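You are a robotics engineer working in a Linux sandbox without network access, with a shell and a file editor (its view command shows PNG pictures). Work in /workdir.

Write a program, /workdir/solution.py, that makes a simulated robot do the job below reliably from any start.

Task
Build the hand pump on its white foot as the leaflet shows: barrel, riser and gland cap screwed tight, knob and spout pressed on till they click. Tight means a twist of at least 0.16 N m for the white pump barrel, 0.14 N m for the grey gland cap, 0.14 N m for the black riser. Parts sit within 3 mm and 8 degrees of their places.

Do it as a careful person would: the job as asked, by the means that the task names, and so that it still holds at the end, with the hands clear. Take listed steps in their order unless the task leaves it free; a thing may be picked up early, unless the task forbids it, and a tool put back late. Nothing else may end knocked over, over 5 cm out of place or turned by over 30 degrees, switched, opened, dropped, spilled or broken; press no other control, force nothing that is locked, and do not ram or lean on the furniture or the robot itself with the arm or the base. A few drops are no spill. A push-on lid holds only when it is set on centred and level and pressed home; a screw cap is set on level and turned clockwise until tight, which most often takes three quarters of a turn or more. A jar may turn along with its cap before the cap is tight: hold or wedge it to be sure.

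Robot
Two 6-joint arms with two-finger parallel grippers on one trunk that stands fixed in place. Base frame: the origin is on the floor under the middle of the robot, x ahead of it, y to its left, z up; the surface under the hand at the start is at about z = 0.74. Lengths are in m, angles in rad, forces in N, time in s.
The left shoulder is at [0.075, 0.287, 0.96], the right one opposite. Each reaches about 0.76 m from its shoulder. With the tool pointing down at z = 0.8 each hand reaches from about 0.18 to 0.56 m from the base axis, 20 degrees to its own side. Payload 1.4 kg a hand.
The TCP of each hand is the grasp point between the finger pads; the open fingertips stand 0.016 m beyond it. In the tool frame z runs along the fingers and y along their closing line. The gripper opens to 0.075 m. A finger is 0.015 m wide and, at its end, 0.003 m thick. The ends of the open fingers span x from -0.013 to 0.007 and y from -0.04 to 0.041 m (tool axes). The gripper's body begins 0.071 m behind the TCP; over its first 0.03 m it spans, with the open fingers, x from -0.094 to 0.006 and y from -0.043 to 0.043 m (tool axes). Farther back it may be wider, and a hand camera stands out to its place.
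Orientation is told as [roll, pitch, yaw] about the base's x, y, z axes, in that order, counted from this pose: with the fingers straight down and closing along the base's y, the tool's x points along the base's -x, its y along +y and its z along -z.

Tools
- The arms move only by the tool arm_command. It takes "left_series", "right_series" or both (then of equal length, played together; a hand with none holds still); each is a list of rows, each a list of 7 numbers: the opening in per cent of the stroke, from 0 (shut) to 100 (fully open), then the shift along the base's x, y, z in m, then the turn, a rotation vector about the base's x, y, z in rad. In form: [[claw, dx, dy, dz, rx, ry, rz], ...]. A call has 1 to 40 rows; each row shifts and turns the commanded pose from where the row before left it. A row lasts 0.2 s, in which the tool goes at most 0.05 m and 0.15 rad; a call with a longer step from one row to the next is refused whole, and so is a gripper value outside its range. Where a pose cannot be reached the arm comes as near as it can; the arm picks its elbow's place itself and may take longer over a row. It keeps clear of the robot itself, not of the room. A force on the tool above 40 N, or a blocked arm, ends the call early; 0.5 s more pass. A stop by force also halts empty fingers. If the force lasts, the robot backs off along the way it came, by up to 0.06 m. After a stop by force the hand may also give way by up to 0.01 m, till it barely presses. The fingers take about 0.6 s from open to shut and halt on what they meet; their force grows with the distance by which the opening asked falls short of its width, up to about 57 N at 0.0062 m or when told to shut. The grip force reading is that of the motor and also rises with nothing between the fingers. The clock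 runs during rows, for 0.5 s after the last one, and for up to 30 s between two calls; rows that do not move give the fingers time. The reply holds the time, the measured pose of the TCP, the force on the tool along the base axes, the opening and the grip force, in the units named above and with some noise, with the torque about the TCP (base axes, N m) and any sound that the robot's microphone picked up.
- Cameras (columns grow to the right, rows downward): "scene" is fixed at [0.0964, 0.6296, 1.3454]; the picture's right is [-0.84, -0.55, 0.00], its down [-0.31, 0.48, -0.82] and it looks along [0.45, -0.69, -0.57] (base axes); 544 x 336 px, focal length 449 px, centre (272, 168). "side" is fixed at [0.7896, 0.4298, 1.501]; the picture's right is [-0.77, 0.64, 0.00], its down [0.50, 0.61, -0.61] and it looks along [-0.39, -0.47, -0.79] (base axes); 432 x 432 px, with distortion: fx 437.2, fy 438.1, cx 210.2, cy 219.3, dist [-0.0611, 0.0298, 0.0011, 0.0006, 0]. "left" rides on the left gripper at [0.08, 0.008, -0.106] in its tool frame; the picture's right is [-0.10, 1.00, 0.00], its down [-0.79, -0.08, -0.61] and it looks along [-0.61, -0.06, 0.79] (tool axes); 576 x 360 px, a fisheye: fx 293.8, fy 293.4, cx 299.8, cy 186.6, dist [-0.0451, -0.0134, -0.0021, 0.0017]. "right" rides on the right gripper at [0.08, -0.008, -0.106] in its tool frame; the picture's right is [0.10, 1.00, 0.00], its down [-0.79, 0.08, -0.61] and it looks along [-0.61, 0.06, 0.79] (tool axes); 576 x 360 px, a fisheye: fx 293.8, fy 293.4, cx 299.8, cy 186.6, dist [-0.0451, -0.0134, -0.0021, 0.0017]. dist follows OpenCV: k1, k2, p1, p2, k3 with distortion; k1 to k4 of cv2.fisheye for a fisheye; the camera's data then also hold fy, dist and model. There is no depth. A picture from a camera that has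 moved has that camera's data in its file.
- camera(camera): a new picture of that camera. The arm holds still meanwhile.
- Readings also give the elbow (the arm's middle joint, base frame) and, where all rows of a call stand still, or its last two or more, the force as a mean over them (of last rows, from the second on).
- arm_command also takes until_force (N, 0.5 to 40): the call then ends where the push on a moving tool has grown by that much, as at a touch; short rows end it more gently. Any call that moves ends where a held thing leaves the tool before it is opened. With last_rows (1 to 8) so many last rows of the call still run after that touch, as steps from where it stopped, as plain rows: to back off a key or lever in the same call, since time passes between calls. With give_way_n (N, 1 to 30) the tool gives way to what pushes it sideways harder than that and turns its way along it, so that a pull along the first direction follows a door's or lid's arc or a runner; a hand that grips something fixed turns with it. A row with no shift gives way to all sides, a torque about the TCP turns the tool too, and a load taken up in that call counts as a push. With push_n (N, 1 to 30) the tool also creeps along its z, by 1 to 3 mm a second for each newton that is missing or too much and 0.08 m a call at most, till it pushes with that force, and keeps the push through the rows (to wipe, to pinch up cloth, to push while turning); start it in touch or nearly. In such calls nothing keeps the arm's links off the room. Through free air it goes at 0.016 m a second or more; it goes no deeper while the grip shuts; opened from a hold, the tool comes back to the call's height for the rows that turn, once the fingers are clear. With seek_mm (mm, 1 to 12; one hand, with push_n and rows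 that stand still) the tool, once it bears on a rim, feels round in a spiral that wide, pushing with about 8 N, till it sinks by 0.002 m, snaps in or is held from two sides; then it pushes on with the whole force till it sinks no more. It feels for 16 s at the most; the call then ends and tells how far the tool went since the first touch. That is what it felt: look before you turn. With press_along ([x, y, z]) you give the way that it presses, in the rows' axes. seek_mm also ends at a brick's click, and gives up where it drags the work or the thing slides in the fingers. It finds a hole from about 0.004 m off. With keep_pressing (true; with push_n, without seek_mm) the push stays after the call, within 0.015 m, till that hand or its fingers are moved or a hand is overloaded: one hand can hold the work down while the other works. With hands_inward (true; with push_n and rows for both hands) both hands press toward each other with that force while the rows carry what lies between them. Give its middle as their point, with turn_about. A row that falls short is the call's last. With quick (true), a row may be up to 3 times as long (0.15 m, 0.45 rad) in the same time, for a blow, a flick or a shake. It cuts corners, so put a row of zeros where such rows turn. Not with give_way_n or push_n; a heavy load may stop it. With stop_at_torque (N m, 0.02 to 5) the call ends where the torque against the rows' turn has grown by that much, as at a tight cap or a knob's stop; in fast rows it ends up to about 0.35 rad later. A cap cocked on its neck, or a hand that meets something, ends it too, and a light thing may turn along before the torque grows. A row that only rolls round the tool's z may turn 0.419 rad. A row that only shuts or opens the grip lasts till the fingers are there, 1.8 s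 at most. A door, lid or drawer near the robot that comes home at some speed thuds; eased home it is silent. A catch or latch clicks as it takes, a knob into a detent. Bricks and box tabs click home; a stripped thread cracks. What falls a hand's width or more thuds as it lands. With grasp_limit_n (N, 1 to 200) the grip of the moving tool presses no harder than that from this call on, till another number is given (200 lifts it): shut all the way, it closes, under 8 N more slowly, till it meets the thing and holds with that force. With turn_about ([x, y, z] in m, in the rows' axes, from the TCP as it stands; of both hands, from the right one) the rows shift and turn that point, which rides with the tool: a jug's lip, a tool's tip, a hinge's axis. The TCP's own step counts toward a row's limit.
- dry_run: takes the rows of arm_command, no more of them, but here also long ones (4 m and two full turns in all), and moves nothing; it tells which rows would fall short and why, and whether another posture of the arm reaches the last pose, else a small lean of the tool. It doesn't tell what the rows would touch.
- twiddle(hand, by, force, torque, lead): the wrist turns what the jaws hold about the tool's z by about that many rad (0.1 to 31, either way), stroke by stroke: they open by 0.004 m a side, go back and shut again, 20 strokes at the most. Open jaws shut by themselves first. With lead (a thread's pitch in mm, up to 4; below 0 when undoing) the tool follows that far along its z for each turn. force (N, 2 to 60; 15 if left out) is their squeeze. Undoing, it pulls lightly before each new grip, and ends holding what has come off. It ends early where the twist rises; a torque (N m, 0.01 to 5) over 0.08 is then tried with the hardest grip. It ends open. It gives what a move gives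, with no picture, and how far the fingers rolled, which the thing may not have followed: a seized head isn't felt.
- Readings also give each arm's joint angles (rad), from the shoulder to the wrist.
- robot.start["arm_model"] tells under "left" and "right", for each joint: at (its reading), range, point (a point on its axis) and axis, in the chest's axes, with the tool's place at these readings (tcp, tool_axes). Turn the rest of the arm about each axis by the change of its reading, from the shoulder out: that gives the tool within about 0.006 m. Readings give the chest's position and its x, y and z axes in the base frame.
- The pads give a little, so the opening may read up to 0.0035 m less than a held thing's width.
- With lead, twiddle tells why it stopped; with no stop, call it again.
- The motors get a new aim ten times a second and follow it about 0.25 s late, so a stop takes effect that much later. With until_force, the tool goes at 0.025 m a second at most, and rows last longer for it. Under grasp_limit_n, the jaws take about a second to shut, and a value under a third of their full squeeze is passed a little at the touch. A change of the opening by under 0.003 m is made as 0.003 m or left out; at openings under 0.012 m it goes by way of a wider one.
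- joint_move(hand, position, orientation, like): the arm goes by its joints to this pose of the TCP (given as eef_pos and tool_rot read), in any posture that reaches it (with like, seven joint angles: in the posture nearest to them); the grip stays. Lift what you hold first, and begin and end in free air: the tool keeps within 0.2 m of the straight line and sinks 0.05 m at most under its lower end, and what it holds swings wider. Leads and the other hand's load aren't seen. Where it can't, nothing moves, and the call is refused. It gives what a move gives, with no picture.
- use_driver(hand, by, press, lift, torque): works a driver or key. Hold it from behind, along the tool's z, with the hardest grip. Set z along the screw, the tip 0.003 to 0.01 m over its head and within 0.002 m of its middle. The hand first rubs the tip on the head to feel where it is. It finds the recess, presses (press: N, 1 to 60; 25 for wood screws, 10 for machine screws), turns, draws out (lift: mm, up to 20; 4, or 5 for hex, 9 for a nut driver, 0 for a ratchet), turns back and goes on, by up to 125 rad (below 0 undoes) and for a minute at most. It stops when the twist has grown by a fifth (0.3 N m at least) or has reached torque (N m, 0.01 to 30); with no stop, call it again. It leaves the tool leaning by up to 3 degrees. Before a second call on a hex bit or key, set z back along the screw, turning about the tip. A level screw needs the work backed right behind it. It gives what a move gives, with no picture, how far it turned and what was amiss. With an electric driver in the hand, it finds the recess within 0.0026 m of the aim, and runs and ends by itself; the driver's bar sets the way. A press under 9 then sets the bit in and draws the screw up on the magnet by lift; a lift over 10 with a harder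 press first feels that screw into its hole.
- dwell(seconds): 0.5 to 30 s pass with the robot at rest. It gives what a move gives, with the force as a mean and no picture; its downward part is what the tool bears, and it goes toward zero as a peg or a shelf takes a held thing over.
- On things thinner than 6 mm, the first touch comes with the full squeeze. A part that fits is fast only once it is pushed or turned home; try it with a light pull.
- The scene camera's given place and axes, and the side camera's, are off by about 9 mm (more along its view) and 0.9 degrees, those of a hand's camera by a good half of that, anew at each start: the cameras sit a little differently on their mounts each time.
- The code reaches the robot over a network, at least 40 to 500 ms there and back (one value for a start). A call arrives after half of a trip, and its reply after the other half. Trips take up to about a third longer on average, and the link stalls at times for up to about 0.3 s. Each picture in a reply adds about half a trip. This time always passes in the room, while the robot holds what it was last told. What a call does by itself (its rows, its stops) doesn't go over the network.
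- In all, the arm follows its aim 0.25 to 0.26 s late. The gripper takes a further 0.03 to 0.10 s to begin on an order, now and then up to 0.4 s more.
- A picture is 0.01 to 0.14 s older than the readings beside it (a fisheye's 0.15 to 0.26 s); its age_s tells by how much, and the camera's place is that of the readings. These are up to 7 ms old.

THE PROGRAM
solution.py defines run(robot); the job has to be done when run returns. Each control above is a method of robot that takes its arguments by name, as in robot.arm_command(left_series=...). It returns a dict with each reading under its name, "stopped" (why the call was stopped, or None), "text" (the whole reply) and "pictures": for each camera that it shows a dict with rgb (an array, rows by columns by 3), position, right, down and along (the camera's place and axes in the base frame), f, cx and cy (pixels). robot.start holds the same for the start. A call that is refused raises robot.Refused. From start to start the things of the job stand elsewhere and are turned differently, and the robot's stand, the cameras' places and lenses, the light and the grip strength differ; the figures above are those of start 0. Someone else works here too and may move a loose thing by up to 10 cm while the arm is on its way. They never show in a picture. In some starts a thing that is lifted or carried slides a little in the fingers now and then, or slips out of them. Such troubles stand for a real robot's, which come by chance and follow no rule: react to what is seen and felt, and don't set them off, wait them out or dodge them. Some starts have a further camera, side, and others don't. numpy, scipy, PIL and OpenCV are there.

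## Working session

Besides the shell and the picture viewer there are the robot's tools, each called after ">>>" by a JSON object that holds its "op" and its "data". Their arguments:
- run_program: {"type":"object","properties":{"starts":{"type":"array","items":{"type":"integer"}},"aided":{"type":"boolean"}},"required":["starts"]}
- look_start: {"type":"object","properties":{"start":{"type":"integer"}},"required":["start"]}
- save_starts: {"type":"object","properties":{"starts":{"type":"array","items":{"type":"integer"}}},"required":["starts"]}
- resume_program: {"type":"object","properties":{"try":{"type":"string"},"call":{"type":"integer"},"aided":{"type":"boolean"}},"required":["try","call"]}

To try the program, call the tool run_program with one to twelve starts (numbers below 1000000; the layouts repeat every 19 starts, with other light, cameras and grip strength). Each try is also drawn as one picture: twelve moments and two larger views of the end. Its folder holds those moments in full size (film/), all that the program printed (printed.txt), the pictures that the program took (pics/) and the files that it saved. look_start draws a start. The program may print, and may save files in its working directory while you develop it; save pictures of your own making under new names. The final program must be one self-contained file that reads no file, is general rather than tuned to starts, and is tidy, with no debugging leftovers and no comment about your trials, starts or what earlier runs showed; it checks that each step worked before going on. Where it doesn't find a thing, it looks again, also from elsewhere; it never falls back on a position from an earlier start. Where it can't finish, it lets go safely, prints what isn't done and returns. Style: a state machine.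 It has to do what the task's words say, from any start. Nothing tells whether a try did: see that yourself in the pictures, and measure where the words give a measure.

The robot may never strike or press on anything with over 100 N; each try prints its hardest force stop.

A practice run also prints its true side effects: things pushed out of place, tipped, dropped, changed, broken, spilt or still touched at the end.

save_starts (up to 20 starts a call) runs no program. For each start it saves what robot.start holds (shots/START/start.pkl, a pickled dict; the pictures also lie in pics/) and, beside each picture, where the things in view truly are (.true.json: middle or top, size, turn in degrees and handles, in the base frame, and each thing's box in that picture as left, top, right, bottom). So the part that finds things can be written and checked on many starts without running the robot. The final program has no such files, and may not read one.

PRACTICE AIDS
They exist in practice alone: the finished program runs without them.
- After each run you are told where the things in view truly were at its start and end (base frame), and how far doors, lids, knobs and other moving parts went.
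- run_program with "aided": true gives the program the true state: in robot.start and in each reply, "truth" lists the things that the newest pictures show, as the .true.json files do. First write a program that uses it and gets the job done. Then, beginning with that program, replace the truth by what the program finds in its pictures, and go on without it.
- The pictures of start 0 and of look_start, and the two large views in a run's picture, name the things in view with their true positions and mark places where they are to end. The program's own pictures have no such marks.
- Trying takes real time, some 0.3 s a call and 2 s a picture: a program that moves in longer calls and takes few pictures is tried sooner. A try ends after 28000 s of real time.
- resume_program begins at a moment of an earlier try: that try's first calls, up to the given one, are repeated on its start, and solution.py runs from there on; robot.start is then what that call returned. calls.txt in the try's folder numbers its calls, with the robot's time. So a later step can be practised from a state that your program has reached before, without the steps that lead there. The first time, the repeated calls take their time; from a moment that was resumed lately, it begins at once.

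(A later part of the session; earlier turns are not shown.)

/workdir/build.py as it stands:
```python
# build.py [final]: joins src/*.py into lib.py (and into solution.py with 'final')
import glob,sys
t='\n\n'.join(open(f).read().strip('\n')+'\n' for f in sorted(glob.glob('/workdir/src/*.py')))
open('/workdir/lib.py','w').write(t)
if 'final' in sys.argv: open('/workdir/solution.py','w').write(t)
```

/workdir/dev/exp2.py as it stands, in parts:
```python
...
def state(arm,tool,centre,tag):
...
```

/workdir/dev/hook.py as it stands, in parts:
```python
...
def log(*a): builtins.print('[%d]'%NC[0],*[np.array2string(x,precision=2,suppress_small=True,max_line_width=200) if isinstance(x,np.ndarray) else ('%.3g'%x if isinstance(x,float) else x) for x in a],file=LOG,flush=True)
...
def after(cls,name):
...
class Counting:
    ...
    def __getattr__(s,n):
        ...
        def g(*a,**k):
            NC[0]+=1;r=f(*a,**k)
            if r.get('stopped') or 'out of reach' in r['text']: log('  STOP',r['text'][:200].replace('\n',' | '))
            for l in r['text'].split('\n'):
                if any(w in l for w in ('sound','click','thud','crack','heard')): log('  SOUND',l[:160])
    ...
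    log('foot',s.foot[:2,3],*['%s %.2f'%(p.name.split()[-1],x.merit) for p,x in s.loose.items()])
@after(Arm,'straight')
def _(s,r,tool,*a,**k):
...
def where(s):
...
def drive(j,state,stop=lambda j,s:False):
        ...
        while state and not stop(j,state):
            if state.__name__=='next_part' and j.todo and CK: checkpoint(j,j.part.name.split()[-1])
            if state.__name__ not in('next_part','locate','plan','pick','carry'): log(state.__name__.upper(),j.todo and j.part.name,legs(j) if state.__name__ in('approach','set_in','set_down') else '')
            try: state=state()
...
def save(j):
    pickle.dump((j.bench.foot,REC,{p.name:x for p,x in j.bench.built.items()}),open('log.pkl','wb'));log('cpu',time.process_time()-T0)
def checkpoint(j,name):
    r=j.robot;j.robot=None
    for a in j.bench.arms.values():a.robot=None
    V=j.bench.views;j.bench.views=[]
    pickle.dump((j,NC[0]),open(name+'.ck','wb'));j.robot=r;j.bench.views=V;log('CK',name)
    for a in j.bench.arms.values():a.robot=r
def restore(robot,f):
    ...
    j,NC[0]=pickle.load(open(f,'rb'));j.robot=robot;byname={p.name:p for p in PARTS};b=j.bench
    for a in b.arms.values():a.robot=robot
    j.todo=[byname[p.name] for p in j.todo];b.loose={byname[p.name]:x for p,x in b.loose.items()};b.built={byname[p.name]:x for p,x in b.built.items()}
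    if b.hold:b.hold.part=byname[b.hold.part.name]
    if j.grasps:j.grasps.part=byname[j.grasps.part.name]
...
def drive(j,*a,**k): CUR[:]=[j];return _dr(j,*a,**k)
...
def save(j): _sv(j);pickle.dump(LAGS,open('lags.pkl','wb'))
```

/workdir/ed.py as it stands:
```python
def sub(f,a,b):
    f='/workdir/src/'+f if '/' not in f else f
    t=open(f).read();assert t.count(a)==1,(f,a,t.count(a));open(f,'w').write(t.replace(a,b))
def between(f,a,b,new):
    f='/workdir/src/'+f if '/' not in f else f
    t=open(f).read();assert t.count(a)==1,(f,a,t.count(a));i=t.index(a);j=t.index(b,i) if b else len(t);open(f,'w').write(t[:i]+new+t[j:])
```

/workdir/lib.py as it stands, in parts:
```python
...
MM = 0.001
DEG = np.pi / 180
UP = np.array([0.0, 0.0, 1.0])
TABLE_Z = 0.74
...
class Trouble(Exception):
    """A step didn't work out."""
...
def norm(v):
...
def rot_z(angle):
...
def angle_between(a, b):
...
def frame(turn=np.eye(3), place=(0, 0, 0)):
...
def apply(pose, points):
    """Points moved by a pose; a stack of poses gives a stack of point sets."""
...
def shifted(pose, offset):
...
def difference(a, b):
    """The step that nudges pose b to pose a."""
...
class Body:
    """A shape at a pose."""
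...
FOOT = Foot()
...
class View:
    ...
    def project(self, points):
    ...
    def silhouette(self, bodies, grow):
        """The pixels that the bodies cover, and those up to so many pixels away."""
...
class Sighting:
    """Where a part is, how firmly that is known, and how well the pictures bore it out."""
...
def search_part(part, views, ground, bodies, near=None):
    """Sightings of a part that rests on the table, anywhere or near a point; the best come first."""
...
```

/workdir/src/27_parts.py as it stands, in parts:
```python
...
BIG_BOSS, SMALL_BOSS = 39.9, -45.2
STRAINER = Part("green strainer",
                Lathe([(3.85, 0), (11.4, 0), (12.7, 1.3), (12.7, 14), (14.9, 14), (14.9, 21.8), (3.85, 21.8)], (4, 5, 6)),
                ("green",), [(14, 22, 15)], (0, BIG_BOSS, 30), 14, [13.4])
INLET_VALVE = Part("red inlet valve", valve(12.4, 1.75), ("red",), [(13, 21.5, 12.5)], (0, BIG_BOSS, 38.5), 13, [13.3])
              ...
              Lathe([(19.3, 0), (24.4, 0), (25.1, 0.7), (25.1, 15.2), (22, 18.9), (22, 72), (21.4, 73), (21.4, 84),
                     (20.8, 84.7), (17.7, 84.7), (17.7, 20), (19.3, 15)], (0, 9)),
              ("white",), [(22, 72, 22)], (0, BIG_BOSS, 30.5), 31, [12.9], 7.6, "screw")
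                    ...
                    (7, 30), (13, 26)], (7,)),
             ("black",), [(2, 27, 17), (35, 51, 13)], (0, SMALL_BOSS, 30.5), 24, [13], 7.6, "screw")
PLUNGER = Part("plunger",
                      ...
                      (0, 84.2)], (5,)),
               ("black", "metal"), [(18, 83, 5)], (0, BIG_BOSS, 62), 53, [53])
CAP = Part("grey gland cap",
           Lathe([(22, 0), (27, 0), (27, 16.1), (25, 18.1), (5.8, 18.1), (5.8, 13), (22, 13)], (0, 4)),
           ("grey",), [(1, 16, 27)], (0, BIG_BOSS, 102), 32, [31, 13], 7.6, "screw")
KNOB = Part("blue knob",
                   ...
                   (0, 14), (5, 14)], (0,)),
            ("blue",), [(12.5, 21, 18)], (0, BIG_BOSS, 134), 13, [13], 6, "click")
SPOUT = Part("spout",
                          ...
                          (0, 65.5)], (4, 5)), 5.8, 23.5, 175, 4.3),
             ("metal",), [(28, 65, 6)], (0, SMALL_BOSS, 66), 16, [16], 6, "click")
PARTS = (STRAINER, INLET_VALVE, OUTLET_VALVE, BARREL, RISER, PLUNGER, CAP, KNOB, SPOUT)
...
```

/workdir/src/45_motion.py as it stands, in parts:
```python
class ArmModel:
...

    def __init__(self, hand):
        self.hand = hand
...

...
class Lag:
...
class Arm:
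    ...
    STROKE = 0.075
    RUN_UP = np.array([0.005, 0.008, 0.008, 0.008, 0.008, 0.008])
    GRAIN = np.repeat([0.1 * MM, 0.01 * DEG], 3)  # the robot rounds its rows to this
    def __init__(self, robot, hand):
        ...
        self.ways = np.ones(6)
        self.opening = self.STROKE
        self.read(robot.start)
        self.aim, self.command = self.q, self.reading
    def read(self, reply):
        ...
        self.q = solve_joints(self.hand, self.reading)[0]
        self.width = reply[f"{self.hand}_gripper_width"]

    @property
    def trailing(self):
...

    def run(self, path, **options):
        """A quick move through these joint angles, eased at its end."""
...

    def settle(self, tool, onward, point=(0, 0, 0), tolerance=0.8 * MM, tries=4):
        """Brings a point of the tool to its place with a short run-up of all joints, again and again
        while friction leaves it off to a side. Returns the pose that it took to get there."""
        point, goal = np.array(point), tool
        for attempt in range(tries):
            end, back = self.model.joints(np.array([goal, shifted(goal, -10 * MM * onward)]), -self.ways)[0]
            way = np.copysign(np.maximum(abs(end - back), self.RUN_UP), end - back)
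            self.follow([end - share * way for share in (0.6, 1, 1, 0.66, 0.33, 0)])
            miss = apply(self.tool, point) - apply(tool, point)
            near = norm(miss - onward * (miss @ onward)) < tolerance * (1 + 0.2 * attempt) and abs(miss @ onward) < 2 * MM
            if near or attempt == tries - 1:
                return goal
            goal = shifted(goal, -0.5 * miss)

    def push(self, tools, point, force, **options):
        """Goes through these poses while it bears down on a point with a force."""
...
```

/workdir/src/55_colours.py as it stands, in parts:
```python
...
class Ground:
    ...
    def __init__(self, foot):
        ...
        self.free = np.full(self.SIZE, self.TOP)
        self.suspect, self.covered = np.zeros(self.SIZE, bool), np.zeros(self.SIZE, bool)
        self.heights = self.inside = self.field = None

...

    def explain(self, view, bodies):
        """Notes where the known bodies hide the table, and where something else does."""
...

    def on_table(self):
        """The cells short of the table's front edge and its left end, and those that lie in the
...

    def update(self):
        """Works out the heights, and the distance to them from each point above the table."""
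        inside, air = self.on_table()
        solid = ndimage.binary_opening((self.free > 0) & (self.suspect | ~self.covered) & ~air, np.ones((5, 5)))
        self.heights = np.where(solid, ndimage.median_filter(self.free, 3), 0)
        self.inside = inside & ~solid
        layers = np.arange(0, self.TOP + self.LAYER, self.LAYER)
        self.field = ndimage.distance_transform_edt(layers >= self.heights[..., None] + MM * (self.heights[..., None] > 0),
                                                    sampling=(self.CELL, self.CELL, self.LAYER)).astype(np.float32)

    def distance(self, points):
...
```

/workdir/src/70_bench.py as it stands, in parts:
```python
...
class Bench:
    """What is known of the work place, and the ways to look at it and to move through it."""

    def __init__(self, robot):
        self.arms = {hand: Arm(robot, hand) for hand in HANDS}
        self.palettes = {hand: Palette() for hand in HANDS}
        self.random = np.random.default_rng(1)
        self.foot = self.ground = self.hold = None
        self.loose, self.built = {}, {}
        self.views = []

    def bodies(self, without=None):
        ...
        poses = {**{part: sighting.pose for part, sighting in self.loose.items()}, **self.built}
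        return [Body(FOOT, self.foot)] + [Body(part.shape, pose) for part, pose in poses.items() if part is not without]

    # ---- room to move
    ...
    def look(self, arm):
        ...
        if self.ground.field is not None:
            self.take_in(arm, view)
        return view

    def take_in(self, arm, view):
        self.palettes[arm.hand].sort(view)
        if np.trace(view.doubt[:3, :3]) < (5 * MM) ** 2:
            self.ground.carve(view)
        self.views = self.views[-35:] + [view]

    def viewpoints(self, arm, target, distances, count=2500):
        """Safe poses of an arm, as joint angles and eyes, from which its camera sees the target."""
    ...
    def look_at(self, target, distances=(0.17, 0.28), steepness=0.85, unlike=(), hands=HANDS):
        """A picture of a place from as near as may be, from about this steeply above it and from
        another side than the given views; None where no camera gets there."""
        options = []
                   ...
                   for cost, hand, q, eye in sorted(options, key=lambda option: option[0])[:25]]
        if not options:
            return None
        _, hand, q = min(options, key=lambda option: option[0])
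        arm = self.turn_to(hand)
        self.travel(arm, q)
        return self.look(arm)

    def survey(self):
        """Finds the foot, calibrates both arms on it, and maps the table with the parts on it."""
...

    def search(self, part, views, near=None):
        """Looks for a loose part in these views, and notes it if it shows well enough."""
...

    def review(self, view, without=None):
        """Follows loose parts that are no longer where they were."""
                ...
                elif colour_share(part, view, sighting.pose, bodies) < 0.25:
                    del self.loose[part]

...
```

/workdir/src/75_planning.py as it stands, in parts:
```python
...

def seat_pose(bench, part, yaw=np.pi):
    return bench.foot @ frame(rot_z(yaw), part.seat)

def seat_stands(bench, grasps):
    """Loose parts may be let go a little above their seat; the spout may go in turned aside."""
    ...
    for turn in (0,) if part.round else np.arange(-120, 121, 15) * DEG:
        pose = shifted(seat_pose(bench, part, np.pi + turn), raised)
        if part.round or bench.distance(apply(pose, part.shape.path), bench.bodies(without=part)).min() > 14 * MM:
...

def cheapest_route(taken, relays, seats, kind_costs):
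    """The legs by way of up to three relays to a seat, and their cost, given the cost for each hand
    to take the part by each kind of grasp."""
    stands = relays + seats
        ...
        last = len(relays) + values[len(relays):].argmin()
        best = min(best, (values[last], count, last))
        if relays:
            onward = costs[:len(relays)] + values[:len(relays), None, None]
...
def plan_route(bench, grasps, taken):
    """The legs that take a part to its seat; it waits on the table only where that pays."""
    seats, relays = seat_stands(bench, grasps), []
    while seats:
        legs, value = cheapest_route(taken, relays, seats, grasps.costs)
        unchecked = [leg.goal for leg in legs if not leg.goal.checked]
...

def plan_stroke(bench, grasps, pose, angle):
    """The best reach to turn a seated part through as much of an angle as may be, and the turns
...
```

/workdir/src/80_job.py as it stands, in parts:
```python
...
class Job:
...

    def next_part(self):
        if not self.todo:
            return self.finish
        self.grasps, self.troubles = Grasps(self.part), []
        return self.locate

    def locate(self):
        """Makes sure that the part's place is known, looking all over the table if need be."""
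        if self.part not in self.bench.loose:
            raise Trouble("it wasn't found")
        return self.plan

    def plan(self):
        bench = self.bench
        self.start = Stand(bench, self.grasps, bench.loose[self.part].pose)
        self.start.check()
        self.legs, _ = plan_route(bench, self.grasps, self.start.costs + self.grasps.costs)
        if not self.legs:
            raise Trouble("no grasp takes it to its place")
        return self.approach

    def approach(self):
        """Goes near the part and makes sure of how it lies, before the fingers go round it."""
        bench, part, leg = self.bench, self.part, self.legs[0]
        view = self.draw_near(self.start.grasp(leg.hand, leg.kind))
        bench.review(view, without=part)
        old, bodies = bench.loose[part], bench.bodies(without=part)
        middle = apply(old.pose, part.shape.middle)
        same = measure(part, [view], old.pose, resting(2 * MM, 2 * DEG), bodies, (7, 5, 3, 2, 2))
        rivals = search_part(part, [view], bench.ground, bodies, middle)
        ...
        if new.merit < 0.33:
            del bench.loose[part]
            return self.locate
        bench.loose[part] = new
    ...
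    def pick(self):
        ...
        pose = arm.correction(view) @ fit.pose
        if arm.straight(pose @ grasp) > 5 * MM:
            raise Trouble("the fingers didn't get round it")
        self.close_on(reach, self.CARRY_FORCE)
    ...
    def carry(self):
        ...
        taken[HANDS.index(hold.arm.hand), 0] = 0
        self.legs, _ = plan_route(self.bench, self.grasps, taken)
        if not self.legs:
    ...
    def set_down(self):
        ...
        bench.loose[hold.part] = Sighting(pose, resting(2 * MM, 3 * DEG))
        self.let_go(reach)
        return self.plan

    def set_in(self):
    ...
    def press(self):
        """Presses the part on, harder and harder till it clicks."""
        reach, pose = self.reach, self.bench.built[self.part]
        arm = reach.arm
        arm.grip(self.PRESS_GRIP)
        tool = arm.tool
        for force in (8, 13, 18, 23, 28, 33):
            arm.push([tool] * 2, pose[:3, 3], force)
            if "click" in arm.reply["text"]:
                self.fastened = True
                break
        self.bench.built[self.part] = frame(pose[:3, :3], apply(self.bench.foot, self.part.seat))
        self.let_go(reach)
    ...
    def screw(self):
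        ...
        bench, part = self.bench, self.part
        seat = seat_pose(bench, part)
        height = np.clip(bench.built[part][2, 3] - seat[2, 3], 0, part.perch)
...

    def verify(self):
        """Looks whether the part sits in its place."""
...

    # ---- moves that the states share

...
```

View /workdir/v/a.png

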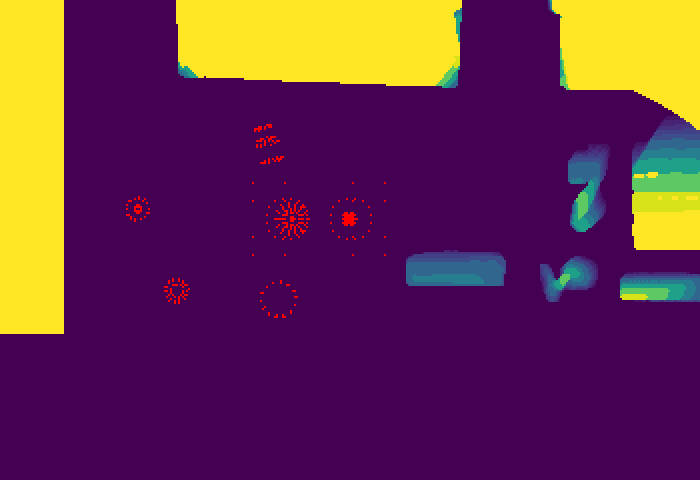

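```bash
cd /workdir; cat > e.py <<'E'
from ed import *
sub('27_parts.py','(20.8, 84.7), (17.7, 84.7), (17.7, 20), (19.3, 15)], (0, 9)),','(20.8, 84.7), (17.7, 84.7), (17.7, 1.6)], (0, 9, 10)),')
between('45_motion.py','    def settle(','    def push(','''    def settle(self, tool, onward, point=(0, 0, 0), tolerance=0.8 * MM, tries=4):
        """Brings a point of the tool to its place with a short run-up of all joints, again and again
        while friction leaves it off to a side. Returns the pose that it took to get there."""
        point, goal = np.array(point), tool
        for attempt in range(tries):
            end, back = self.model.joints(np.array([goal, shifted(goal, -16 * MM * onward)]), -self.ways)[0]
            way = np.copysign(np.maximum(abs(end - back), self.RUN_UP), end - back)
            onset = np.copysign(0.0025, way)
            self.follow([end - way] * 3 + [end - share * (way - onset) for share in (1, 0.66, 0.33, 0)])
            miss = apply(self.tool, point) - apply(tool, point)
            if norm(miss - onward * (miss @ onward)) < tolerance * (1 + 0.25 * attempt) or attempt == tries - 1:
                return goal
            goal = shifted(goal, -0.4 * miss)

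''')
sub('45_motion.py','RUN_UP = np.array([0.005, 0.008, 0.008, 0.008, 0.008, 0.008])','RUN_UP = np.array([0.009, 0.014, 0.016, 0.02, 0.02, 0.02])')
# ground
between('55_colours.py','    def explain(','    def on_table','')
sub('55_colours.py','''        self.suspect, self.covered = np.zeros(self.SIZE, bool), np.zeros(self.SIZE, bool)
''','')
sub('55_colours.py','''    def update(self):
        """Works out the heights, and the distance to them from each point above the table."""
        inside, air = self.on_table()
        solid = ndimage.binary_opening((self.free > 0) & (self.suspect | ~self.covered) & ~air, np.ones((5, 5)))
        self.heights = np.where(solid, ndimage.median_filter(self.free, 3), 0)
        self.inside = inside & ~solid
        layers = np.arange(0, self.TOP + self.LAYER, self.LAYER)
        self.field = ndimage.distance_transform_edt(layers >= self.heights[..., None] + MM * (self.heights[..., None] > 0),
                                                    sampling=(self.CELL, self.CELL, self.LAYER)).astype(np.float32)
''','''    def update(self, views, bodies):
        """Works out the heights of what these bodies don't explain in the views, and the distance
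        to them from each point above the table."""
        suspect, covered = np.zeros(self.SIZE, bool), np.zeros(self.SIZE, bool)
        for view in views:
            spots = view.index(view.project(self.cells))
            seen = (view.usable & ~view.silhouette(view.blockers, 4))[spots] & (norm(self.cells - view.eye) < 0.48)
            known = view.silhouette(bodies, 4)[spots]
            covered |= seen & known
            suspect |= seen & ~known & (view.classes["table"][spots] == 0)
        inside, air = self.on_table()
        solid = ndimage.binary_opening((self.free > 0) & (suspect | ~covered) & ~air, np.ones((5, 5)))
        self.heights = np.where(solid, ndimage.median_filter(self.free, 3) + MM, 0)
        self.inside = inside & ~solid
        empty = np.arange(0, self.TOP + 2 * self.LAYER, self.LAYER) >= self.heights[..., None]
        self.field = ndimage.distance_transform_edt(empty, (self.CELL, self.CELL, self.LAYER)).astype(np.float32)
''')
# bench
sub('70_bench.py','''        self.loose, self.built = {}, {}
        self.views = []
''','''        self.loose, self.built, self.traces = {}, {}, {}
        self.surveyed, self.charted, self.coming = [], [], []
''')
sub('70_bench.py','''        return [Body(FOOT, self.foot)] + [Body(part.shape, pose) for part, pose in poses.items() if part is not without]
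''','''        parts = [Body(part.shape, pose) for part, pose in poses.items() if part is not without]
        return [Body(FOOT, self.foot), *parts, *self.coming]

    def seat(self, part, turn=0.0):
        return self.foot @ frame(rot_z(np.pi + turn), part.seat)

    def foresee(self, parts):
        """The same work place, but as if these parts also stood on their seats."""
        later = copy(self)
        later.coming = [Body(part.shape, self.seat(part)) for part in parts if part not in self.built]
        return later

    def lose(self, part):
        """A part isn't where it was."""
        pose = self.built.pop(part) if part in self.built else self.loose.pop(part).pose
        self.traces[part] = apply(pose, part.shape.middle)
''')
sub('70_bench.py','''        self.views = self.views[-35:] + [view]
''','')
sub('70_bench.py','''            self.take_in(arm, view)
        for part in (STRAINER, INLET_VALVE, OUTLET_VALVE, KNOB, BARREL, PLUNGER, CAP, RISER, SPOUT):
            self.search(part, self.views)
        for view in self.views:
            self.ground.explain(view, self.bodies())
        self.ground.update()
''','''            self.take_in(arm, view)
            self.surveyed.append(view)
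        for part in (STRAINER, INLET_VALVE, OUTLET_VALVE, KNOB, BARREL, PLUNGER, CAP, RISER, SPOUT):
            for sighting in search_part(part, self.surveyed, self.ground, self.bodies())[:1]:
                self.loose[part] = sighting
                if sighting.merit < self.SURE:
                    self.lose(part)
        self.charted = self.bodies()
        self.ground.update(self.surveyed, self.charted)
''')
sub('70_bench.py','''    def __init__(self, robot):
        self.arms''','''    SURE, LIKELY = 0.5, 0.36  # merits of a sighting
    SWEEP = [(x, y, 0) for x in (-0.11, 0.12) for y in (0, 0.16, -0.16, 0.32, -0.32)]

    def __init__(self, robot):
        self.arms''')
sub('70_bench.py','''move through it."""

    SURE''','''move through it."""
    SURE''')
between('70_bench.py','    def search(self','    def review','''    def hunt(self, part):
        """Looks for a loose part: first where it was last, then all over the table, and at each
        likely place from close by. Returns whether it was found."""
        spots, bodies, views, found = apply(self.foot, np.array(self.SWEEP)), self.bodies(), [], []
        if part in self.traces:
            trace = np.array([*self.traces[part][:2], TABLE_Z])
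            spots = [trace, trace, *sorted(spots, key=lambda spot: norm(spot - trace))]
        for spot in spots:
            views += self.look_at(spot, (0.22, 0.32), unlike=views[-1:])
            for guess in search_part(part, views, self.ground, bodies, spot)[:2]:
                middle = apply(guess.pose, part.shape.middle)
                if guess.merit > 0.22 and all(norm(middle - place) > 30 * MM for _, place in found):
                    close = self.look_at(middle, steepness=0.95)
                    close += self.look_at(middle, steepness=0.7, unlike=close)
                    found.append(((search_part(part, close, self.ground, bodies, middle) + [Sighting(None, None)])[0], middle))
            if any(sighting.merit > self.SURE for sighting, _ in found):
                break
        best = max([sighting for sighting, _ in found] + [Sighting(None, None)], key=lambda sighting: sighting.merit)
        if best.merit > self.LIKELY:
            self.loose[part] = best
            self.charted.append(Body(part.shape, best.pose))
            self.ground.update(self.surveyed, self.charted)
        return part in self.loose

''')
sub('70_bench.py','                    del self.loose[part]','                    self.lose(part)')
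sub('70_bench.py','''        """A picture of a place from as near as may be, from about this steeply above it and from
        another side than the given views; None where no camera gets there."""''','''        """A list with a picture of a place from as near as may be, from about this steeply above
        it and from another side than the given views; it is empty where no camera gets there."""''')
sub('70_bench.py','''        if not options:
            return None
''','''        if not options:
            return []
''')
sub('70_bench.py','''        self.travel(arm, q)
        return self.look(arm)

    def survey''','''        self.travel(arm, q)
        return [self.look(arm)]

    def survey''')
# planning
between('75_planning.py','def seat_pose(','def seat_stands','')
sub('75_planning.py','seat_pose(bench, part, np.pi + turn)','bench.seat(part, turn)')
sub('75_planning.py','def cheapest_route(taken, relays, seats, kind_costs):','def cheapest_route(taken, relays, seats, kind_costs, direct):')
sub('75_planning.py','''to take the part by each kind of grasp."""''','''to take the part by each kind of grasp, and whether it may go to the seat directly."""''')
sub('75_planning.py','''        best = min(best, (values[last], count, last))
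''','''        if count or direct:
            best = min(best, (values[last], count, last))
''')
sub('75_planning.py','cheapest_route(taken, relays, seats, grasps.costs)','cheapest_route(taken, relays, seats, grasps.costs, not bench.coming)')
sub('75_planning.py','''it waits on the table only where that pays."""''','''it waits on the table only where that pays, or
    where other parts are to come first."""''')
sub('75_planning.py','def plan_stroke(','''def shut_in(part, bench, later):
    """Whether a loose part would later be much harder to take than it is now."""
    grasps = Grasps(part)
    stands = [Stand(state, grasps, bench.loose[part].pose) for state in (bench, later)]
    for stand in stands:
        stand.check()
    now, then = ((stand.costs + grasps.costs).min() for stand in stands)
    return then > now + 1.5


def plan_stroke(''')
# job
J='80_job.py'
between(J,'    def __init__','    def run(','''    def __init__(self, robot):
        self.robot, self.bench = robot, Bench(robot)
        self.todo, self.after_barrel = list(PARTS), list(PARTS[PARTS.index(BARREL) + 1:])
        self.part = self.outlook = self.grasps = self.start = self.legs = self.reach = self.arm = None
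        self.fastened = False
        self.troubles = []

''')
between(J,'    def next_part','    def approach','''    def next_part(self):
        """Turns to the next part. Before the barrel stands, those that it would shut in are moved."""
        bench = self.bench
        if not self.todo:
            return self.finish
        self.part, self.outlook = self.todo[0], bench
        while self.part is BARREL and self.after_barrel:
            part = self.after_barrel.pop()
            later = bench.foresee(PARTS[:PARTS.index(part)])
            if (part in bench.loose or bench.hunt(part)) and shut_in(part, bench, later):
                self.part, self.outlook = part, later
        self.grasps, self.troubles = Grasps(self.part), []
        return self.locate

    def locate(self):
        if self.part not in self.bench.loose and not self.bench.hunt(self.part):
            raise Trouble("it wasn't found")
        return self.plan

    def plan(self):
        bench = self.bench
        self.start = Stand(bench, self.grasps, bench.loose[self.part].pose)
        self.start.check()
        self.legs, _ = plan_route(self.outlook, self.grasps, self.start.costs + self.grasps.costs)
        if not self.legs:
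            raise Trouble("no grasp takes it to its place")
        return self.approach

''')
sub(J,'''            del bench.loose[part]
            return self.locate''','''            bench.lose(part)
            raise Trouble("it is no longer there")''')
sub(J,'plan_route(self.bench, self.grasps, taken)','plan_route(self.outlook, self.grasps, taken)')
sub(J,'''        self.let_go(reach)
        return self.plan
''','''        self.let_go(reach)
        return self.plan if self.part is self.todo[0] else self.next_part
''')
sub(J,'seat = seat_pose(bench, part)','seat = bench.seat(part)')
sub(J,'''        reach, pose = self.reach, self.bench.built[self.part]
        arm = reach.arm
''','''        pose = self.bench.built[self.part]
        reach = self.reach or self.reach_seated(pose, -SPINS[1])[0]
        arm = reach.arm
''')
between(J,'    def verify','    # ---- moves that','''    def swivel(self):
        """Turns the seated spout toward its heading."""
        bench, pose = self.bench, self.bench.built[self.part]
        reach, turns = self.reach_seated(pose, difference(bench.seat(self.part), pose)[5])
        self.close_on(reach, self.CARRY_FORCE)
        for _ in self.stroke(reach, turns, pose[:3, 3], 0):
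            pass
        turn = difference(reach.arm.tool, reach.tool)[5]
        bench.built[self.part] = pose @ frame(rot_z(turn))
        self.let_go(reach)
        return self.verify

    def verify(self):
        """Looks how the part sits, from more sides where in doubt, and goes on by what it lacks."""
        bench, part = self.bench, self.part
        seat, views = bench.seat(part), [bench.look(self.arm)]
        for steepness in (0.6, 0.8, None):
            sighting = bench.sight_built(part, views)
            height, turn = difference(sighting.pose, seat)[[2, 5]]
            lean = angle_between(sighting.pose[:3, 2], UP)
            seated = sighting.merit > 0.33 and abs(height) < 2 * MM and lean < 5 * DEG
            if not steepness or seated and (part.round or len(views) > 1):
                break
            views += bench.look_at(apply(seat, UP * part.shape.height), steepness=steepness, unlike=views)
        bench.built[part] = sighting.pose
        if seated and (self.fastened or part.joint == "loose"):
            if not part.round and abs(turn) > 4 * DEG:
                self.note("it points aside")
                return self.swivel
            bench.built[part] = seat if part.round else sighting.pose
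            self.todo.pop(0)
            return self.next_part
        self.note("it doesn't sit right")
        if sighting.merit > 0.33 and part.joint != "loose" and height < part.perch + 2.5 * MM:
            return self.screw if part.joint == "screw" else self.press
        bench.lose(part)
        if sighting.merit > 0.33:
            bench.loose[part] = sighting
        return self.locate

    # ---- trouble and the end

    def note(self, trouble):
        self.troubles.append(trouble)
        if len(self.troubles) > self.PATIENCE:
            raise Trouble(trouble)

    def recover(self):
        """Gets the hand clear, and goes back to the first step that is in doubt."""
        bench, arm = self.bench, self.arm
        if not self.part or len(self.troubles) > self.PATIENCE:
            return self.give_up
        if bench.hold and not self.reach:
            arm.straight(shifted(arm.tool, 30 * MM * UP), step=6 * MM)
            if arm.width > 0.5 * bench.hold.width:
                return self.carry
            bench.traces[self.part], bench.hold = arm.tool[:3, 3], None
            arm.lag.load(0)
            arm.open(Arm.STROKE)
        if self.reach:
            self.let_go(self.reach)
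        return self.verify if self.part in bench.built else self.locate

    def give_up(self):
        return self.finish

    def finish(self):
        for arm in self.bench.arms.values():
            self.bench.park(arm)
        if self.todo:
            print("Not done:", ", ".join(part.name for part in self.todo), "-", self.troubles[-1])

''')
H='/workdir/dev/hook.py'
sub(H,"if state.__name__=='next_part' and j.todo and CK: checkpoint(j,j.part.name.split()[-1])","if state.__name__=='next_part' and j.todo and CK: checkpoint(j,'%d%s'%(9-len(j.todo),'' if j.todo[0] is not BARREL else chr(102-len(j.after_barrel))))")
sub(H,"log(state.__name__.upper(),j.todo and j.part.name,","log(state.__name__.upper(),j.part and j.part.name.split()[-1],")
sub(H,"    V=j.bench.views;j.bench.views=[]\n","    G=j.grasps,j.start,j.legs,j.outlook\n    if name[0].isdigit(): j.grasps=j.start=j.legs=j.outlook=None\n    for v in j.bench.surveyed: v.strokes=None\n    V=j.bench.surveyed;j.bench.surveyed=[slim(v) for v in V]\n")
sub(H,"j.robot=r;j.bench.views=V;","j.robot=r;j.bench.surveyed=V;j.grasps,j.start,j.legs,j.outlook=G;")
sub(H,"def checkpoint(","def slim(v):\n    w=copy(v);w.rgb=w.slope_x=w.slope_y=None;w.classes={'table':v.classes['table']};return w\ndef checkpoint(")
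sub(H,"    if b.hold:b.hold.part=","    b.traces={byname[p.name]:x for p,x in b.traces.items()};j.after_barrel=[byname[p.name] for p in j.after_barrel];j.part=j.part and byname[j.part.name]\n    if b.hold:b.hold.part=")
sub(H,"@after(Arm,'straight')","""@after(Bench,'hunt')
def _(s,r,p): log('  hunt',p.name,r and '%.2f'%s.loose[p].merit,r and apply(s.loose[p].pose,p.shape.middle)*1e3)
@after(Job,'note')
def _(s,r,t): log('NOTE',t)
@after(Arm,'straight')""")
E
python e.py && python build.py && cat > solution.py <<'E'
import sys;sys.path.insert(0,'/workdir/dev')
from hook import *
def run(robot):
    j=Job(Counting(robot));drive(j,j.survey,lambda j,s:len(j.troubles)>1);save(j)
E
python -c "import lib"; grep -n "seat_pose\|self.views" src/*.py
```

```text
(no output)
```

>>> {"op": "run_program", "data": {"starts": [0]}}

```text
start 0: the program ran to its end; ended at 1721 s after 748 calls; force stops 0; side effects: none; picture: runs/027_start0/film.png
truly, at the start (base frame, m): green strainer middle [0.4, 0.004, 0.751], turned -174.0 degrees; red inlet valve middle [0.641, -0.006, 0.751], turned 86.0 degrees; yellow outlet valve middle [0.353, -0.081, 0.751], turned 117.0 degrees; pump plunger middle [0.505, 0.302, 0.782], turned 104.0 degrees; white pump barrel middle [0.611, 0.179, 0.764], turned 178.0 degrees; black riser middle [0.603, 0.107, 0.757], turned 15.0 degrees; grey gland cap middle [0.37, 0.091, 0.749], turned 141.0 degrees; blue pump knob middle [0.383, 0.243, 0.753], turned 179.0 degrees; swivel spout middle [0.399, -0.29, 0.748], turned 17.0 degrees; black dust cap middle [0.405, -0.365, 0.75], turned -90.0 degrees; round charger middle [0.485, -0.37, 0.757], turned -90.0 degrees; red blade fuse middle [0.385, -0.447, 0.754], turned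 -90.0 degrees; battery voltmeter middle [0.56, -0.37, 0.754], turned -90.0 degrees; blue blade fuse middle [0.385, -0.495, 0.754], turned -90.0 degrees
truly, at the end (base frame, m): green strainer middle [0.49, 0.07, 0.781], turned -163.0 degrees; red inlet valve middle [0.49, 0.071, 0.79], turned 82.0 degrees; yellow outlet valve middle [0.489, -0.015, 0.782], turned 114.0 degrees; pump plunger middle [0.49, 0.071, 0.853], turned 76.0 degrees; white pump barrel middle [0.49, 0.07, 0.813], turned 61.0 degrees; black riser middle [0.49, -0.015, 0.796], turned -178.0 degrees; grey gland cap middle [0.49, 0.07, 0.852], turned 120.0 degrees; blue pump knob middle [0.49, 0.07, 0.896], turned 168.0 degrees; swivel spout middle [0.399, -0.29, 0.748], turned 17.0 degrees; red blade fuse middle [0.385, -0.447, 0.754], turned -90.0 degrees; black dust cap middle [0.405, -0.365, 0.75], turned -90.0 degrees; blue blade fuse middle [0.385, -0.495, 0.754], turned -90.0 degrees; round charger middle [0.485, -0.37, 0.757], turned -90.0 degrees; orange blade fuse middle [0.385, -0.543, 0.754], turned -90.0 degrees; leaflet middle [0.791, 0.027, 0.873], turned -92.0 degrees; battery voltmeter middle [0.56, -0.37, 0.754], turned -90.0 degrees
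```

```bash
cd /workdir; cut -c1-130 runs/027_start0/log.txt | sed 's/  */ /g'
```

```text
[0] SURVEY None 
[59] foot [0.47 0.03] strainer 0.73 valve 0.81 valve 0.78 knob 0.82 barrel 0.80 plunger 0.70 cap 0.71 riser 0.58
[59] CK 0
[59] APPROACH strainer |l t10 z14 ->seat
[65] settle [ 1.5 1.4 -0. ] 
[68] straight [-4.7 4.4 -4.7]
[68] TROUBLE the fingers didn't get round it
[68] RECOVER strainer 
[71] APPROACH strainer |l t10 z14 ->seat
[78] grip 28 28.5 25.4
[80] hold 0.706 [-2.7 -0.4 1.1 0.3 -0.5 -0. ] foot True
[80] SET_IN strainer |l t7 z14 ->seat
[82] hold 0.689 [-0.1 0.1 0.2 0.3 0.6 -0.1] foot True
[82] lowest 1.5
[84] settle [-0.5 0.2 0.5] [-0.3 0. 48.5] [-0.3 -0.1]
[86] push 4 [-2.7 0.5 41.1] [ 0.4 -0.3] [0.3 1. 8.3]
[86] in [-2.7 0.5 41.1] [ 0.4 -0.3]
[89] settle [0.1 0.4 0.2] [ 0.3 0.2 48.3] [ 0.1 -0.1]
[90] in [ 1. -0.7 37.3] [-0.1 0. ]
[94] VERIFY strainer 
[95] built 0.80 81 [-0.1 0.3 30. ] [ 0.2 -0.1] yaw 15
[95] CK 1
[95] APPROACH valve |r t50 z17 ->seat
[101] settle [ 0.5 -0.2 0.5] 
[105] grip 28 23.8 26.9
[106] straight [-1.2 1.6 -1.6]
[107] hold 0.773 [-0.2 0.4 0.5 -0.4 1.4 0.8] foot True
[107] SET_IN valve |r t42 z18 ->seat
[109] hold 0.811 [-0.3 0. 0.3 -0.3 -0.1 0.3] foot True
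[109] lowest 2.5
[112] settle [ 0.4 -0.1 -1.1] [ 0. 0.4 55.1] [ 0.1 -0.3]
[113] in [-0.3 0.4 44.8] [-0. -0.4]
[117] VERIFY valve 
[118] built 0.83 27 [ 0. 0. 38.3] [ 0.1 -0.2] yaw 0
[118] CK 2
[118] APPROACH valve |r t40 z17 ->seat
[125] grip 28 14.4 29.6
[127] hold 0.747 [-1.5 -0. -0.6 0. -1. -0. ] foot True
[127] SET_IN valve |r t36 z18 ->seat
[129] hold 0.792 [-0.1 0.1 0.4 0.1 -0.1 -0.1] foot True
[129] lowest 0.5
[130] settle [-0. 0.4 -0.2] [-0.1 0.4 48.5] [-0. 0.2]
[132] push 4 [-2.1 -1.1 32.2] [0.6 0.4] [1.7 1.3 1.8]
[132] in [-2.1 -1.1 32.2] [0.6 0.4]
[136] VERIFY valve 
[137] built 0.86 19 [ 0.2 0.1 29.5] [0. 0.] yaw 0
[137] CK 3a
[147] hunt spout 0.62 [ 364.6 -297.21 747.69]
[147] APPROACH riser |l t130 z11 ->99(0.32,0.17) |l t70 z39 ->seat
[150] APPROACH riser |l t130 z21 ->99(0.32,0.17) |l t70 z39 ->seat
[155] settle [ 1.5 0.3 -0.5] 
[159] grip 28 32.4 26.8
[160] straight [ 1.6 4.4 -3.4]
[161] hold 0.329 [0. 0. 0. 0. 0. 0.] foot True
[161] SET_DOWN riser |l t130 z22 ->99(0.32,0.17) |l t70 z39 ->seat
[163] hold 0.436 [ 2.4 0.2 -1.4 0.1 -6.3 -0.7] foot True
[163] SET_DOWN riser |l t124 z24 ->99(0.33,0.16) |l t70 z41 ->seat
[165] hold 0.52 [-0.2 0.1 0.8 -0.1 0.1 -0.1] foot True
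[171] straight [-0.6 2.3 -1.6]
[171] CK 3f
[171] APPROACH barrel |l t-40 z39 ->seat
[175] settle [-1.5 -0.8 -0.5] 
[179] grip 28 42.9 25.2
[180] straight [ 0.1 2.5 -3.3]
[181] hold 0.7 [-0.2 -0. 0.2 -0.3 -0.5 -0.3] foot False
[181] SET_IN barrel |l t40 z38 ->seat
[183] hold 0.752 [ 0.2 0. -0.1 0. 0.2 0. ] foot True
[183] lowest 8.1
[186] settle [ 0.6 0.6 -0.5] [ 0.4 0.8 47.8] [-0.1 -0.3]
[187] in [ 0.2 -0.7 38.9] [ 0.2 -0.1]
[189] push 4 [-0.7 -0.7 39. ] [ 0.5 -0. ] [-2.8 2.2 4.3]
[192] straight [-2.6 -3.3 -1.4]
[192] SCREW barrel 
[197] settle [-0.1 1.5 -1.7] 
[198] stroke left tilt 10 arc -105 w 44 op 67 z 86
[205] tw 6 1 3 6 0 7 4
[214] tw 3 9 9 2 6 8 5
[225] tw 7 7 7 4 4 6 6
[236] tw 8 9 13 6 6 5 6
[247] tw 6 0 7 2 7 1 1
[258] tw 5 2 3 10 3 6 4
[269] tw 4 4 2 7 4 5 8
[280] tw 9 7 6 5 7 10 4
[291] tw 4 4 3 5 6 4 7
[302] tw 5 7 7 7 6 4 4
[313] tw 1 9 5 8 3 5 6
[321] tw 3 10 29 38
[327] straight [1.8 3.8 0.2]
[327] VERIFY barrel 
[328] built 0.81 238 [ 0.3 0.3 31.6] [-0.7 -0.6] yaw 178
[328] CK 4
[328] APPROACH riser |l t70 z41 ->seat
[330] APPROACH riser |l t70 z44 ->seat
[337] grip 28 25.4 28.3
[338] straight [-2.3 -2.6 -0.1]
[339] hold 0.85 [-0.1 -0. -0.1 -0. -3.8 0. ] foot True
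[339] SET_IN riser |l t66 z43 ->seat
[342] hold 0.812 [-0.5 0.1 0.7 -0.4 -1.7 0.5] foot True
[342] lowest 8.1
[345] settle [ 0.2 -0.3 -1.2] [ 0.5 -0.3 47.3] [0. 0.1]
[347] push 4 [-1.5 -0.3 37. ] [0.2 0.1] [ 6.5 -3.6 1.2]
[347] in [-1.5 -0.3 37. ] [0.2 0.1]
[349] push 4 [-1.6 0.2 36.7] [ 0.2 -0.2] [ 4.6 -3.2 -0.3]
[352] straight [ 2.2 -0.9 2.1]
[352] SCREW riser 
[357] settle [-0.8 0.6 1. ] 
[358] stroke right tilt 30 arc -105 w 34 op 48 z 67
[365] tw 1 2 5 3 2 4 5
[374] tw 8 5 5 4 7 6 4
[385] tw 7 5 8 9 3 6 6
[396] tw 6 4 7 7 5 6 7
[407] tw 7 5 6 6 8 7 11
[418] tw 4 7 5 9 8 7 3
[429] tw 8 7 8 6 6 8 8
[440] tw 7 10 12 6 9 7 7
[451] tw 7 4 4 8 4 4 7
[462] tw 10 6 8 7 8 7 8
[473] tw 7 8 8 6 7 8 7
[481] tw 9 21 30 61
[487] straight [-0.8 -0.4 -3.5]
[487] VERIFY riser 
[488] built 0.76 128 [-0. -0.1 29.9] [ 0.2 -0.2] yaw 177
[488] CK 5
[488] APPROACH plunger |l t20 z61 ->seat
[494] settle [0.1 1.1 0.4] 
[498] grip 28 9 39
[499] straight [-1.1 1.2 -3.4]
[500] hold 0.803 [ 0.3 -0.1 -0.8 -0.3 -0.3 0.1] foot True
[500] SET_IN plunger |l t20 z60 ->seat
[502] hold 0.772 [-0. 0.1 0. 0.2 0.2 -0.1] foot True
[502] lowest 0.5
[502] opening [-0.36 0.54]
[503] settle [-0.3 -0.3 -2.4] [ -0.4 0.2 117.7] [ 0.2 -0.1]
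[504] in [ -0.5 0.1 108.4] [ 0.2 -0.1]
[506] push 4 [ 0.3 -0.5 69.5] [-0.2 -0. ] [-0.7 0.9 8. ]
[509] VERIFY plunger 
[510] built 0.70 48 [ 0.2 0.1 57.4] [-0.3 0.2] yaw -30
[512] built 0.66 90 [ 0.6 -0.3 57.6] [-0.7 0.6] yaw -30
[514] built 0.61 209 [ 0.2 -0.4 70.4] [0.3 0.5] yaw -29
[514] NOTE it doesn't sit right
[514] APPROACH plunger |l t70 z65 ->seat
[518] settle [-1.1 1.2 -0.5] 
[521] straight [-0.7 -0.3 2.5]
[522] grip 28 8.2 35.9
[524] hold 0.758 [ 0.3 -0. 0.8 -0.1 -0.4 0.2] foot False
[524] SET_IN plunger |l t70 z69 ->seat
[526] hold 0.774 [-0.1 -0.1 0.4 -0. -0.4 0. ] foot False
[526] lowest 0.5
[526] opening [0.45 1.27]
[528] settle [-0.4 -0.6 -0. ] [ 0. 0.7 120. ] [-0. -0.2]
[529] in [ 0.2 -0.6 108.5] [0.1 0. ]
[531] push 4 [ 2.2 -3.1 68.4] [-0.9 0.7] [-0.3 1.8 5.4]
[534] straight [-1.9 -2.7 0.5]
[534] VERIFY plunger 
[535] built 0.75 39 [-0.3 -0.4 60.3] [0.3 0.5] yaw -30
[535] CK 6
[535] APPROACH cap |l t20 z4 ->seat
[539] settle [-1.4 -1.2 -0.3] 
[543] grip 28 51.9 29.1
[545] hold 0.724 [ 0.2 -0.3 0.1 -0.4 -0.1 0.1] foot True
[545] SET_IN cap |l t17 z5 ->seat
[547] hold 0.72 [ 0.1 0. 0.1 -0. -0.2 0. ] foot True
[547] lowest 8.1
[547] opening [-1.48 2.39]
[549] settle [-0.1 -0.3 -2.1] [ -1.7 1.9 135.8] [-0.1 -0.2]
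[550] in [ -1. 1.3 124.2] [ 0. -0.1]
[550] opening [-0.42 0.61]
[552] settle [-0.2 0.1 0.1] [ -0.7 0.5 120. ] [0.1 0. ]
[554] push 4 [ 0.1 -0.5 111.1] [-0.3 0.2] [ 3.5 -0.3 1.5]
[554] in [ 0.1 -0.5 111.1] [-0.3 0.2]
[556] push 4 [ 0. -0.7 110.9] [-0.2 0.1] [-2.1 3.2 3.3]
[559] SCREW cap 
[564] settle [ 0.7 -1. -1.2] 
[565] stroke left tilt 10 arc -105 w 54 op 75 z 118
[572] tw 2 5 4 1 2 0 1
[581] tw 3 11 6 3 6 1 8
[592] tw 5 6 5 3 3 6 4
[603] tw 6 7 6 4 6 8 6
[614] tw 8 4 5 6 7 6 0
[625] tw 6 6 6 7 3 3 7
[636] tw 5 5 6 6 2 6 3
[647] tw 3 8 5 6 5 2 6
[658] tw 6 3 2 6 3 7 4
[669] tw 4 7 6 7 6 5 5
[680] tw 5 6 6 7 6 7 4
[688] tw 7 10 27 33
[694] straight [2.6 3. 1.3]
[694] VERIFY cap 
[695] built 0.71 109 [ 0. -0.2 104. ] [-0.1 0.5] yaw 179
[697] built 0.74 214 [ 0. -0.1 103.5] [0.1 0.5] yaw -179
[697] CK 7
[697] APPROACH knob |l t40 z11 ->seat
[704] grip 28 34.3 24.1
[706] hold 0.808 [-0.3 -0.2 0. -0. 1.1 0.1] foot True
[706] SET_IN knob |l t41 z11 ->seat
[708] hold 0.79 [-0.2 -0. 0.3 -0.2 -0.1 0.1] foot True
[708] lowest 6.5
[708] opening [-3.08 2.92]
[710] settle [ 0.1 -0.1 1.7] [ -3.5 2.4 153.6] [-0.2 0.3]
[711] in [ -0.7 1.3 143.2] [-0.6 0.4]
[713] push 4 [ 0.1 -0.4 142.2] [0.1 0.2] [-2.8 2.4 4.2]
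[713] PRESS knob 
[714] grip 200 34.3 55.5
[715] push 8 [ -0.8 -0.6 141. ] [0.4 0.1] [-2. 1.2 8. ]
[716] push 13 [ -3.4 0.3 140.3] [0.6 0.1] [ 2.4 -0.9 10.2]
[717] push 18 [ -4.3 0.8 139. ] [ 0.8 -0.1] [ 0.5 0.4 12.3]
[718] STOP time: 1656.1 | left_eef_pos: [0.4896, 0.065, 0.9121] | left_tool_rot: [0.05, -0.766, -0.597] | left_force: [-0.4, 0.6
[718] push 23 [ -1.6 -0.6 142.5] [-0.1 0.1] [-0.4 0.6 1.9]
[719] STOP time: 1658.6 | left_eef_pos: [0.4895, 0.064, 0.9087] | left_tool_rot: [0.042, -0.745, -0.595] | left_force: [0.4, -0.
[719] SOUND heard: snap
[719] push 28 [ -2.2 -1.4 139.3] [ 1.1 -0.3] [ 0.4 -0.1 3.4]
[720] STOP time: 1661.0 | left_eef_pos: [0.4892, 0.0641, 0.9092] | left_tool_rot: [0.042, -0.752, -0.595] | left_force: [-0.3, 1
[720] push 33 [ -2.4 -1.4 139.7] [ 0.8 -0.1] [-0.3 1.2 2. ]
[723] straight [ -8.4 -3.1 -14.5]
[723] VERIFY knob 
[724] built 0.78 85 [ -0.2 0.1 143.2] [ 0.7 -0.4] yaw -15
[726] built 0.77 165 [ 0.1 -0.1 142.1] [ 0.5 -0.3] yaw -15
[728] built 0.79 233 [ 0.1 0. 142.1] [ 0.4 -0.3] yaw -15
[728] NOTE it doesn't sit right
[728] PRESS knob 
[732] straight [-2.6 -2.1 -2.3]
[732] stroke left tilt 20 arc -15 w 36 op 59 z 157
[733] grip 200 33.9 57
[734] push 8 [-2.8 1.3 10.9]
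[735] push 13 [-2. -0.8 16.7]
[736] push 18 [ 2.1 -1.9 15.7]
[737] push 23 [ 1. -1.2 20. ]
[738] push 28 [-0.8 0.1 20. ]
[739] push 33 [-1.3 0.8 24.2]
[742] straight [ 1.5 3.1 -0.5]
[742] VERIFY knob 
[743] built 0.79 75 [ 0.7 -0. 140. ] [-1.2 0.2] yaw -15
[745] built 0.78 163 [ 0.4 0.3 142.4] [-0.5 0.2] yaw -15
[748] built 0.80 232 [ 0.4 0.2 142.4] [-0.5 -0.1] yaw -15
[748] NOTE it doesn't sit right
[748] cpu 123
```

```bash
cd /workdir; sed -n '716,721p' runs/027_start0/calls.txt | cut -c1-400; grep STOP runs/027_start0/log.txt | cut -c1-260; ls runs/027_start0 runs/027_start0/film
```

```text
716 1652.7 s arm_command
717 1654.1 s arm_command
718 1656.1 s arm_command
719 1658.6 s arm_command
720 1661.0 s arm_command
721 1662.2 s arm_command
[718]   STOP time: 1656.1 | left_eef_pos: [0.4896, 0.065, 0.9121] | left_tool_rot: [0.05, -0.766, -0.597] | left_force: [-0.4, 0.6, 1.9] | left_mean force: [2.39, -0.32, 15.34] | left_torque: [0.01, 0.03, 0.02] | left_gripper
[719]   STOP time: 1658.6 | left_eef_pos: [0.4895, 0.064, 0.9087] | left_tool_rot: [0.042, -0.745, -0.595] | left_force: [0.4, -0.1, 3.4] | left_mean force: [-1.21, 1.93, 27.77] | left_torque: [-0.02, 0.09, 0.02] | left_gripp
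[720]   STOP time: 1661.0 | left_eef_pos: [0.4892, 0.0641, 0.9092] | left_tool_rot: [0.042, -0.752, -0.595] | left_force: [-0.3, 1.2, 2.0] | left_mean force: [2.99, 0.12, 30.97] | left_torque: [0.03, 0.03, 0.01] | left_grippe
runs/027_start0:
0.ck
1.ck
2.ck
3a.ck
3f.ck
4.ck
5.ck
6.ck
7.ck
calls.txt
film
film.png
lags.pkl
log.pkl
log.txt
pics
printed.txt
solution.py

runs/027_start0/film:
00_0s.png
01_40s.png
02_98s.png
03_179s.png
04_281s.png
05_394s.png
06_617s.png
07_848s.png
08_1045s.png
09_1222s.png
10_1505s.png
11_1721s.png
```

```bash
cd /workdir; cat > e.py <<'E'
from ed import *
P='27_parts.py'
sub(P,'(0, SMALL_BOSS, 30.5), 24, [13], 7.6','(0, SMALL_BOSS, 30.2), 24, [13.3], 7.5')
sub(P,'(0, BIG_BOSS, 62), 53, [53]','(0, BIG_BOSS, 70.8), 45, [44.4]')
sub(P,'(0, BIG_BOSS, 102), 32, [31, 13], 7.6','(0, BIG_BOSS, 103.3), 50, [39, 12], 7.5')
sub(P,'(0, BIG_BOSS, 134), 13, [13], 6','(0, BIG_BOSS, 142.3), 13, [12.7], 1.5')
sub(P,'(0, SMALL_BOSS, 66), 16, [16], 6','(0, SMALL_BOSS, 66.3), 16, [16], 1.5')
M='45_motion.py'
sub(M,'''        self.width = reply[f"{self.hand}_gripper_width"]
''','''        self.width = reply[f"{self.hand}_gripper_width"]
        self.clicks += any(sound in reply["text"].partition("heard")[2] for sound in ("snap", "click"))
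''')
sub(M,'''        self.opening = self.STROKE
        self.read''','''        self.opening, self.clicks = self.STROKE, 0
        self.read''')
J='80_job.py'
sub(J,'''        tool = arm.tool
        for force in (8, 13, 18, 23, 28, 33):
            arm.push([tool] * 2, pose[:3, 3], force)
            if "click" in arm.reply["text"]:
                self.fastened = True
                break
''','''        tool, clicks = arm.tool, arm.clicks
        for force in range(10, 46, 5):
            arm.push([tool] * 2, pose[:3, 3], force)
            self.fastened |= arm.clicks > clicks
            if self.fastened or arm.reply[f"{arm.hand}_force"][2] > 32:
                break
''')
sub(J,'''        if arm.straight(pose @ grasp) > 5 * MM:
            raise''','''        if arm.straight(pose @ grasp) > 2.5 * MM and arm.straight(pose @ grasp) > 5 * MM:
            raise''')
H='/workdir/dev/hook.py'
sub(H,"log('  STOP',r['text'][:200].replace('\\n',' | '))","log('  STOP',r.get('stopped') or 'out of reach')")
sub(H,"for a in b.arms.values():a.robot=robot","for a in b.arms.values():a.robot=robot;a.clicks=0")
E
python e.py && python build.py && cat > solution.py <<'E'
import sys;sys.path.insert(0,'/workdir/dev')
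from hook import *
import hook
@after(Arm,'push')
def _(s,r,*a,**k):
    if not r: log(s.reply['text'][-420:]);log(list(s.reply))
_l=Lag.learn
def l(s,q,ways,lead):
    e=(lead-s.lead(q,ways))*1e3
    if abs(e).max()>12: log('   lag',e.round(),ways)
    _l(s,q,ways,lead)
Lag.learn=l
def run(robot):
    j=restore(Counting(robot),'/workdir/runs/027_start0/7.ck');b=j.bench
    for p in (PLUNGER,CAP): b.built[p]=b.seat(p)
    drive(j,j.next_part,lambda j,s:len(j.troubles)>2 or s.__name__=='finish')
    if b.hold is None:
      for p in (CAP,RISER):
        j.part=p;j.grasps=Grasps(p);seat=b.seat(p)
        reach,turns=j.reach_seated(seat,-105*DEG);j.close_on(reach,200)
        list(j.stroke(reach,np.linspace(0,turns[-1],15),seat[:3,3],4));j.let_go(reach)
    j.finish();save(j)
E
```

```text
(no output)
```

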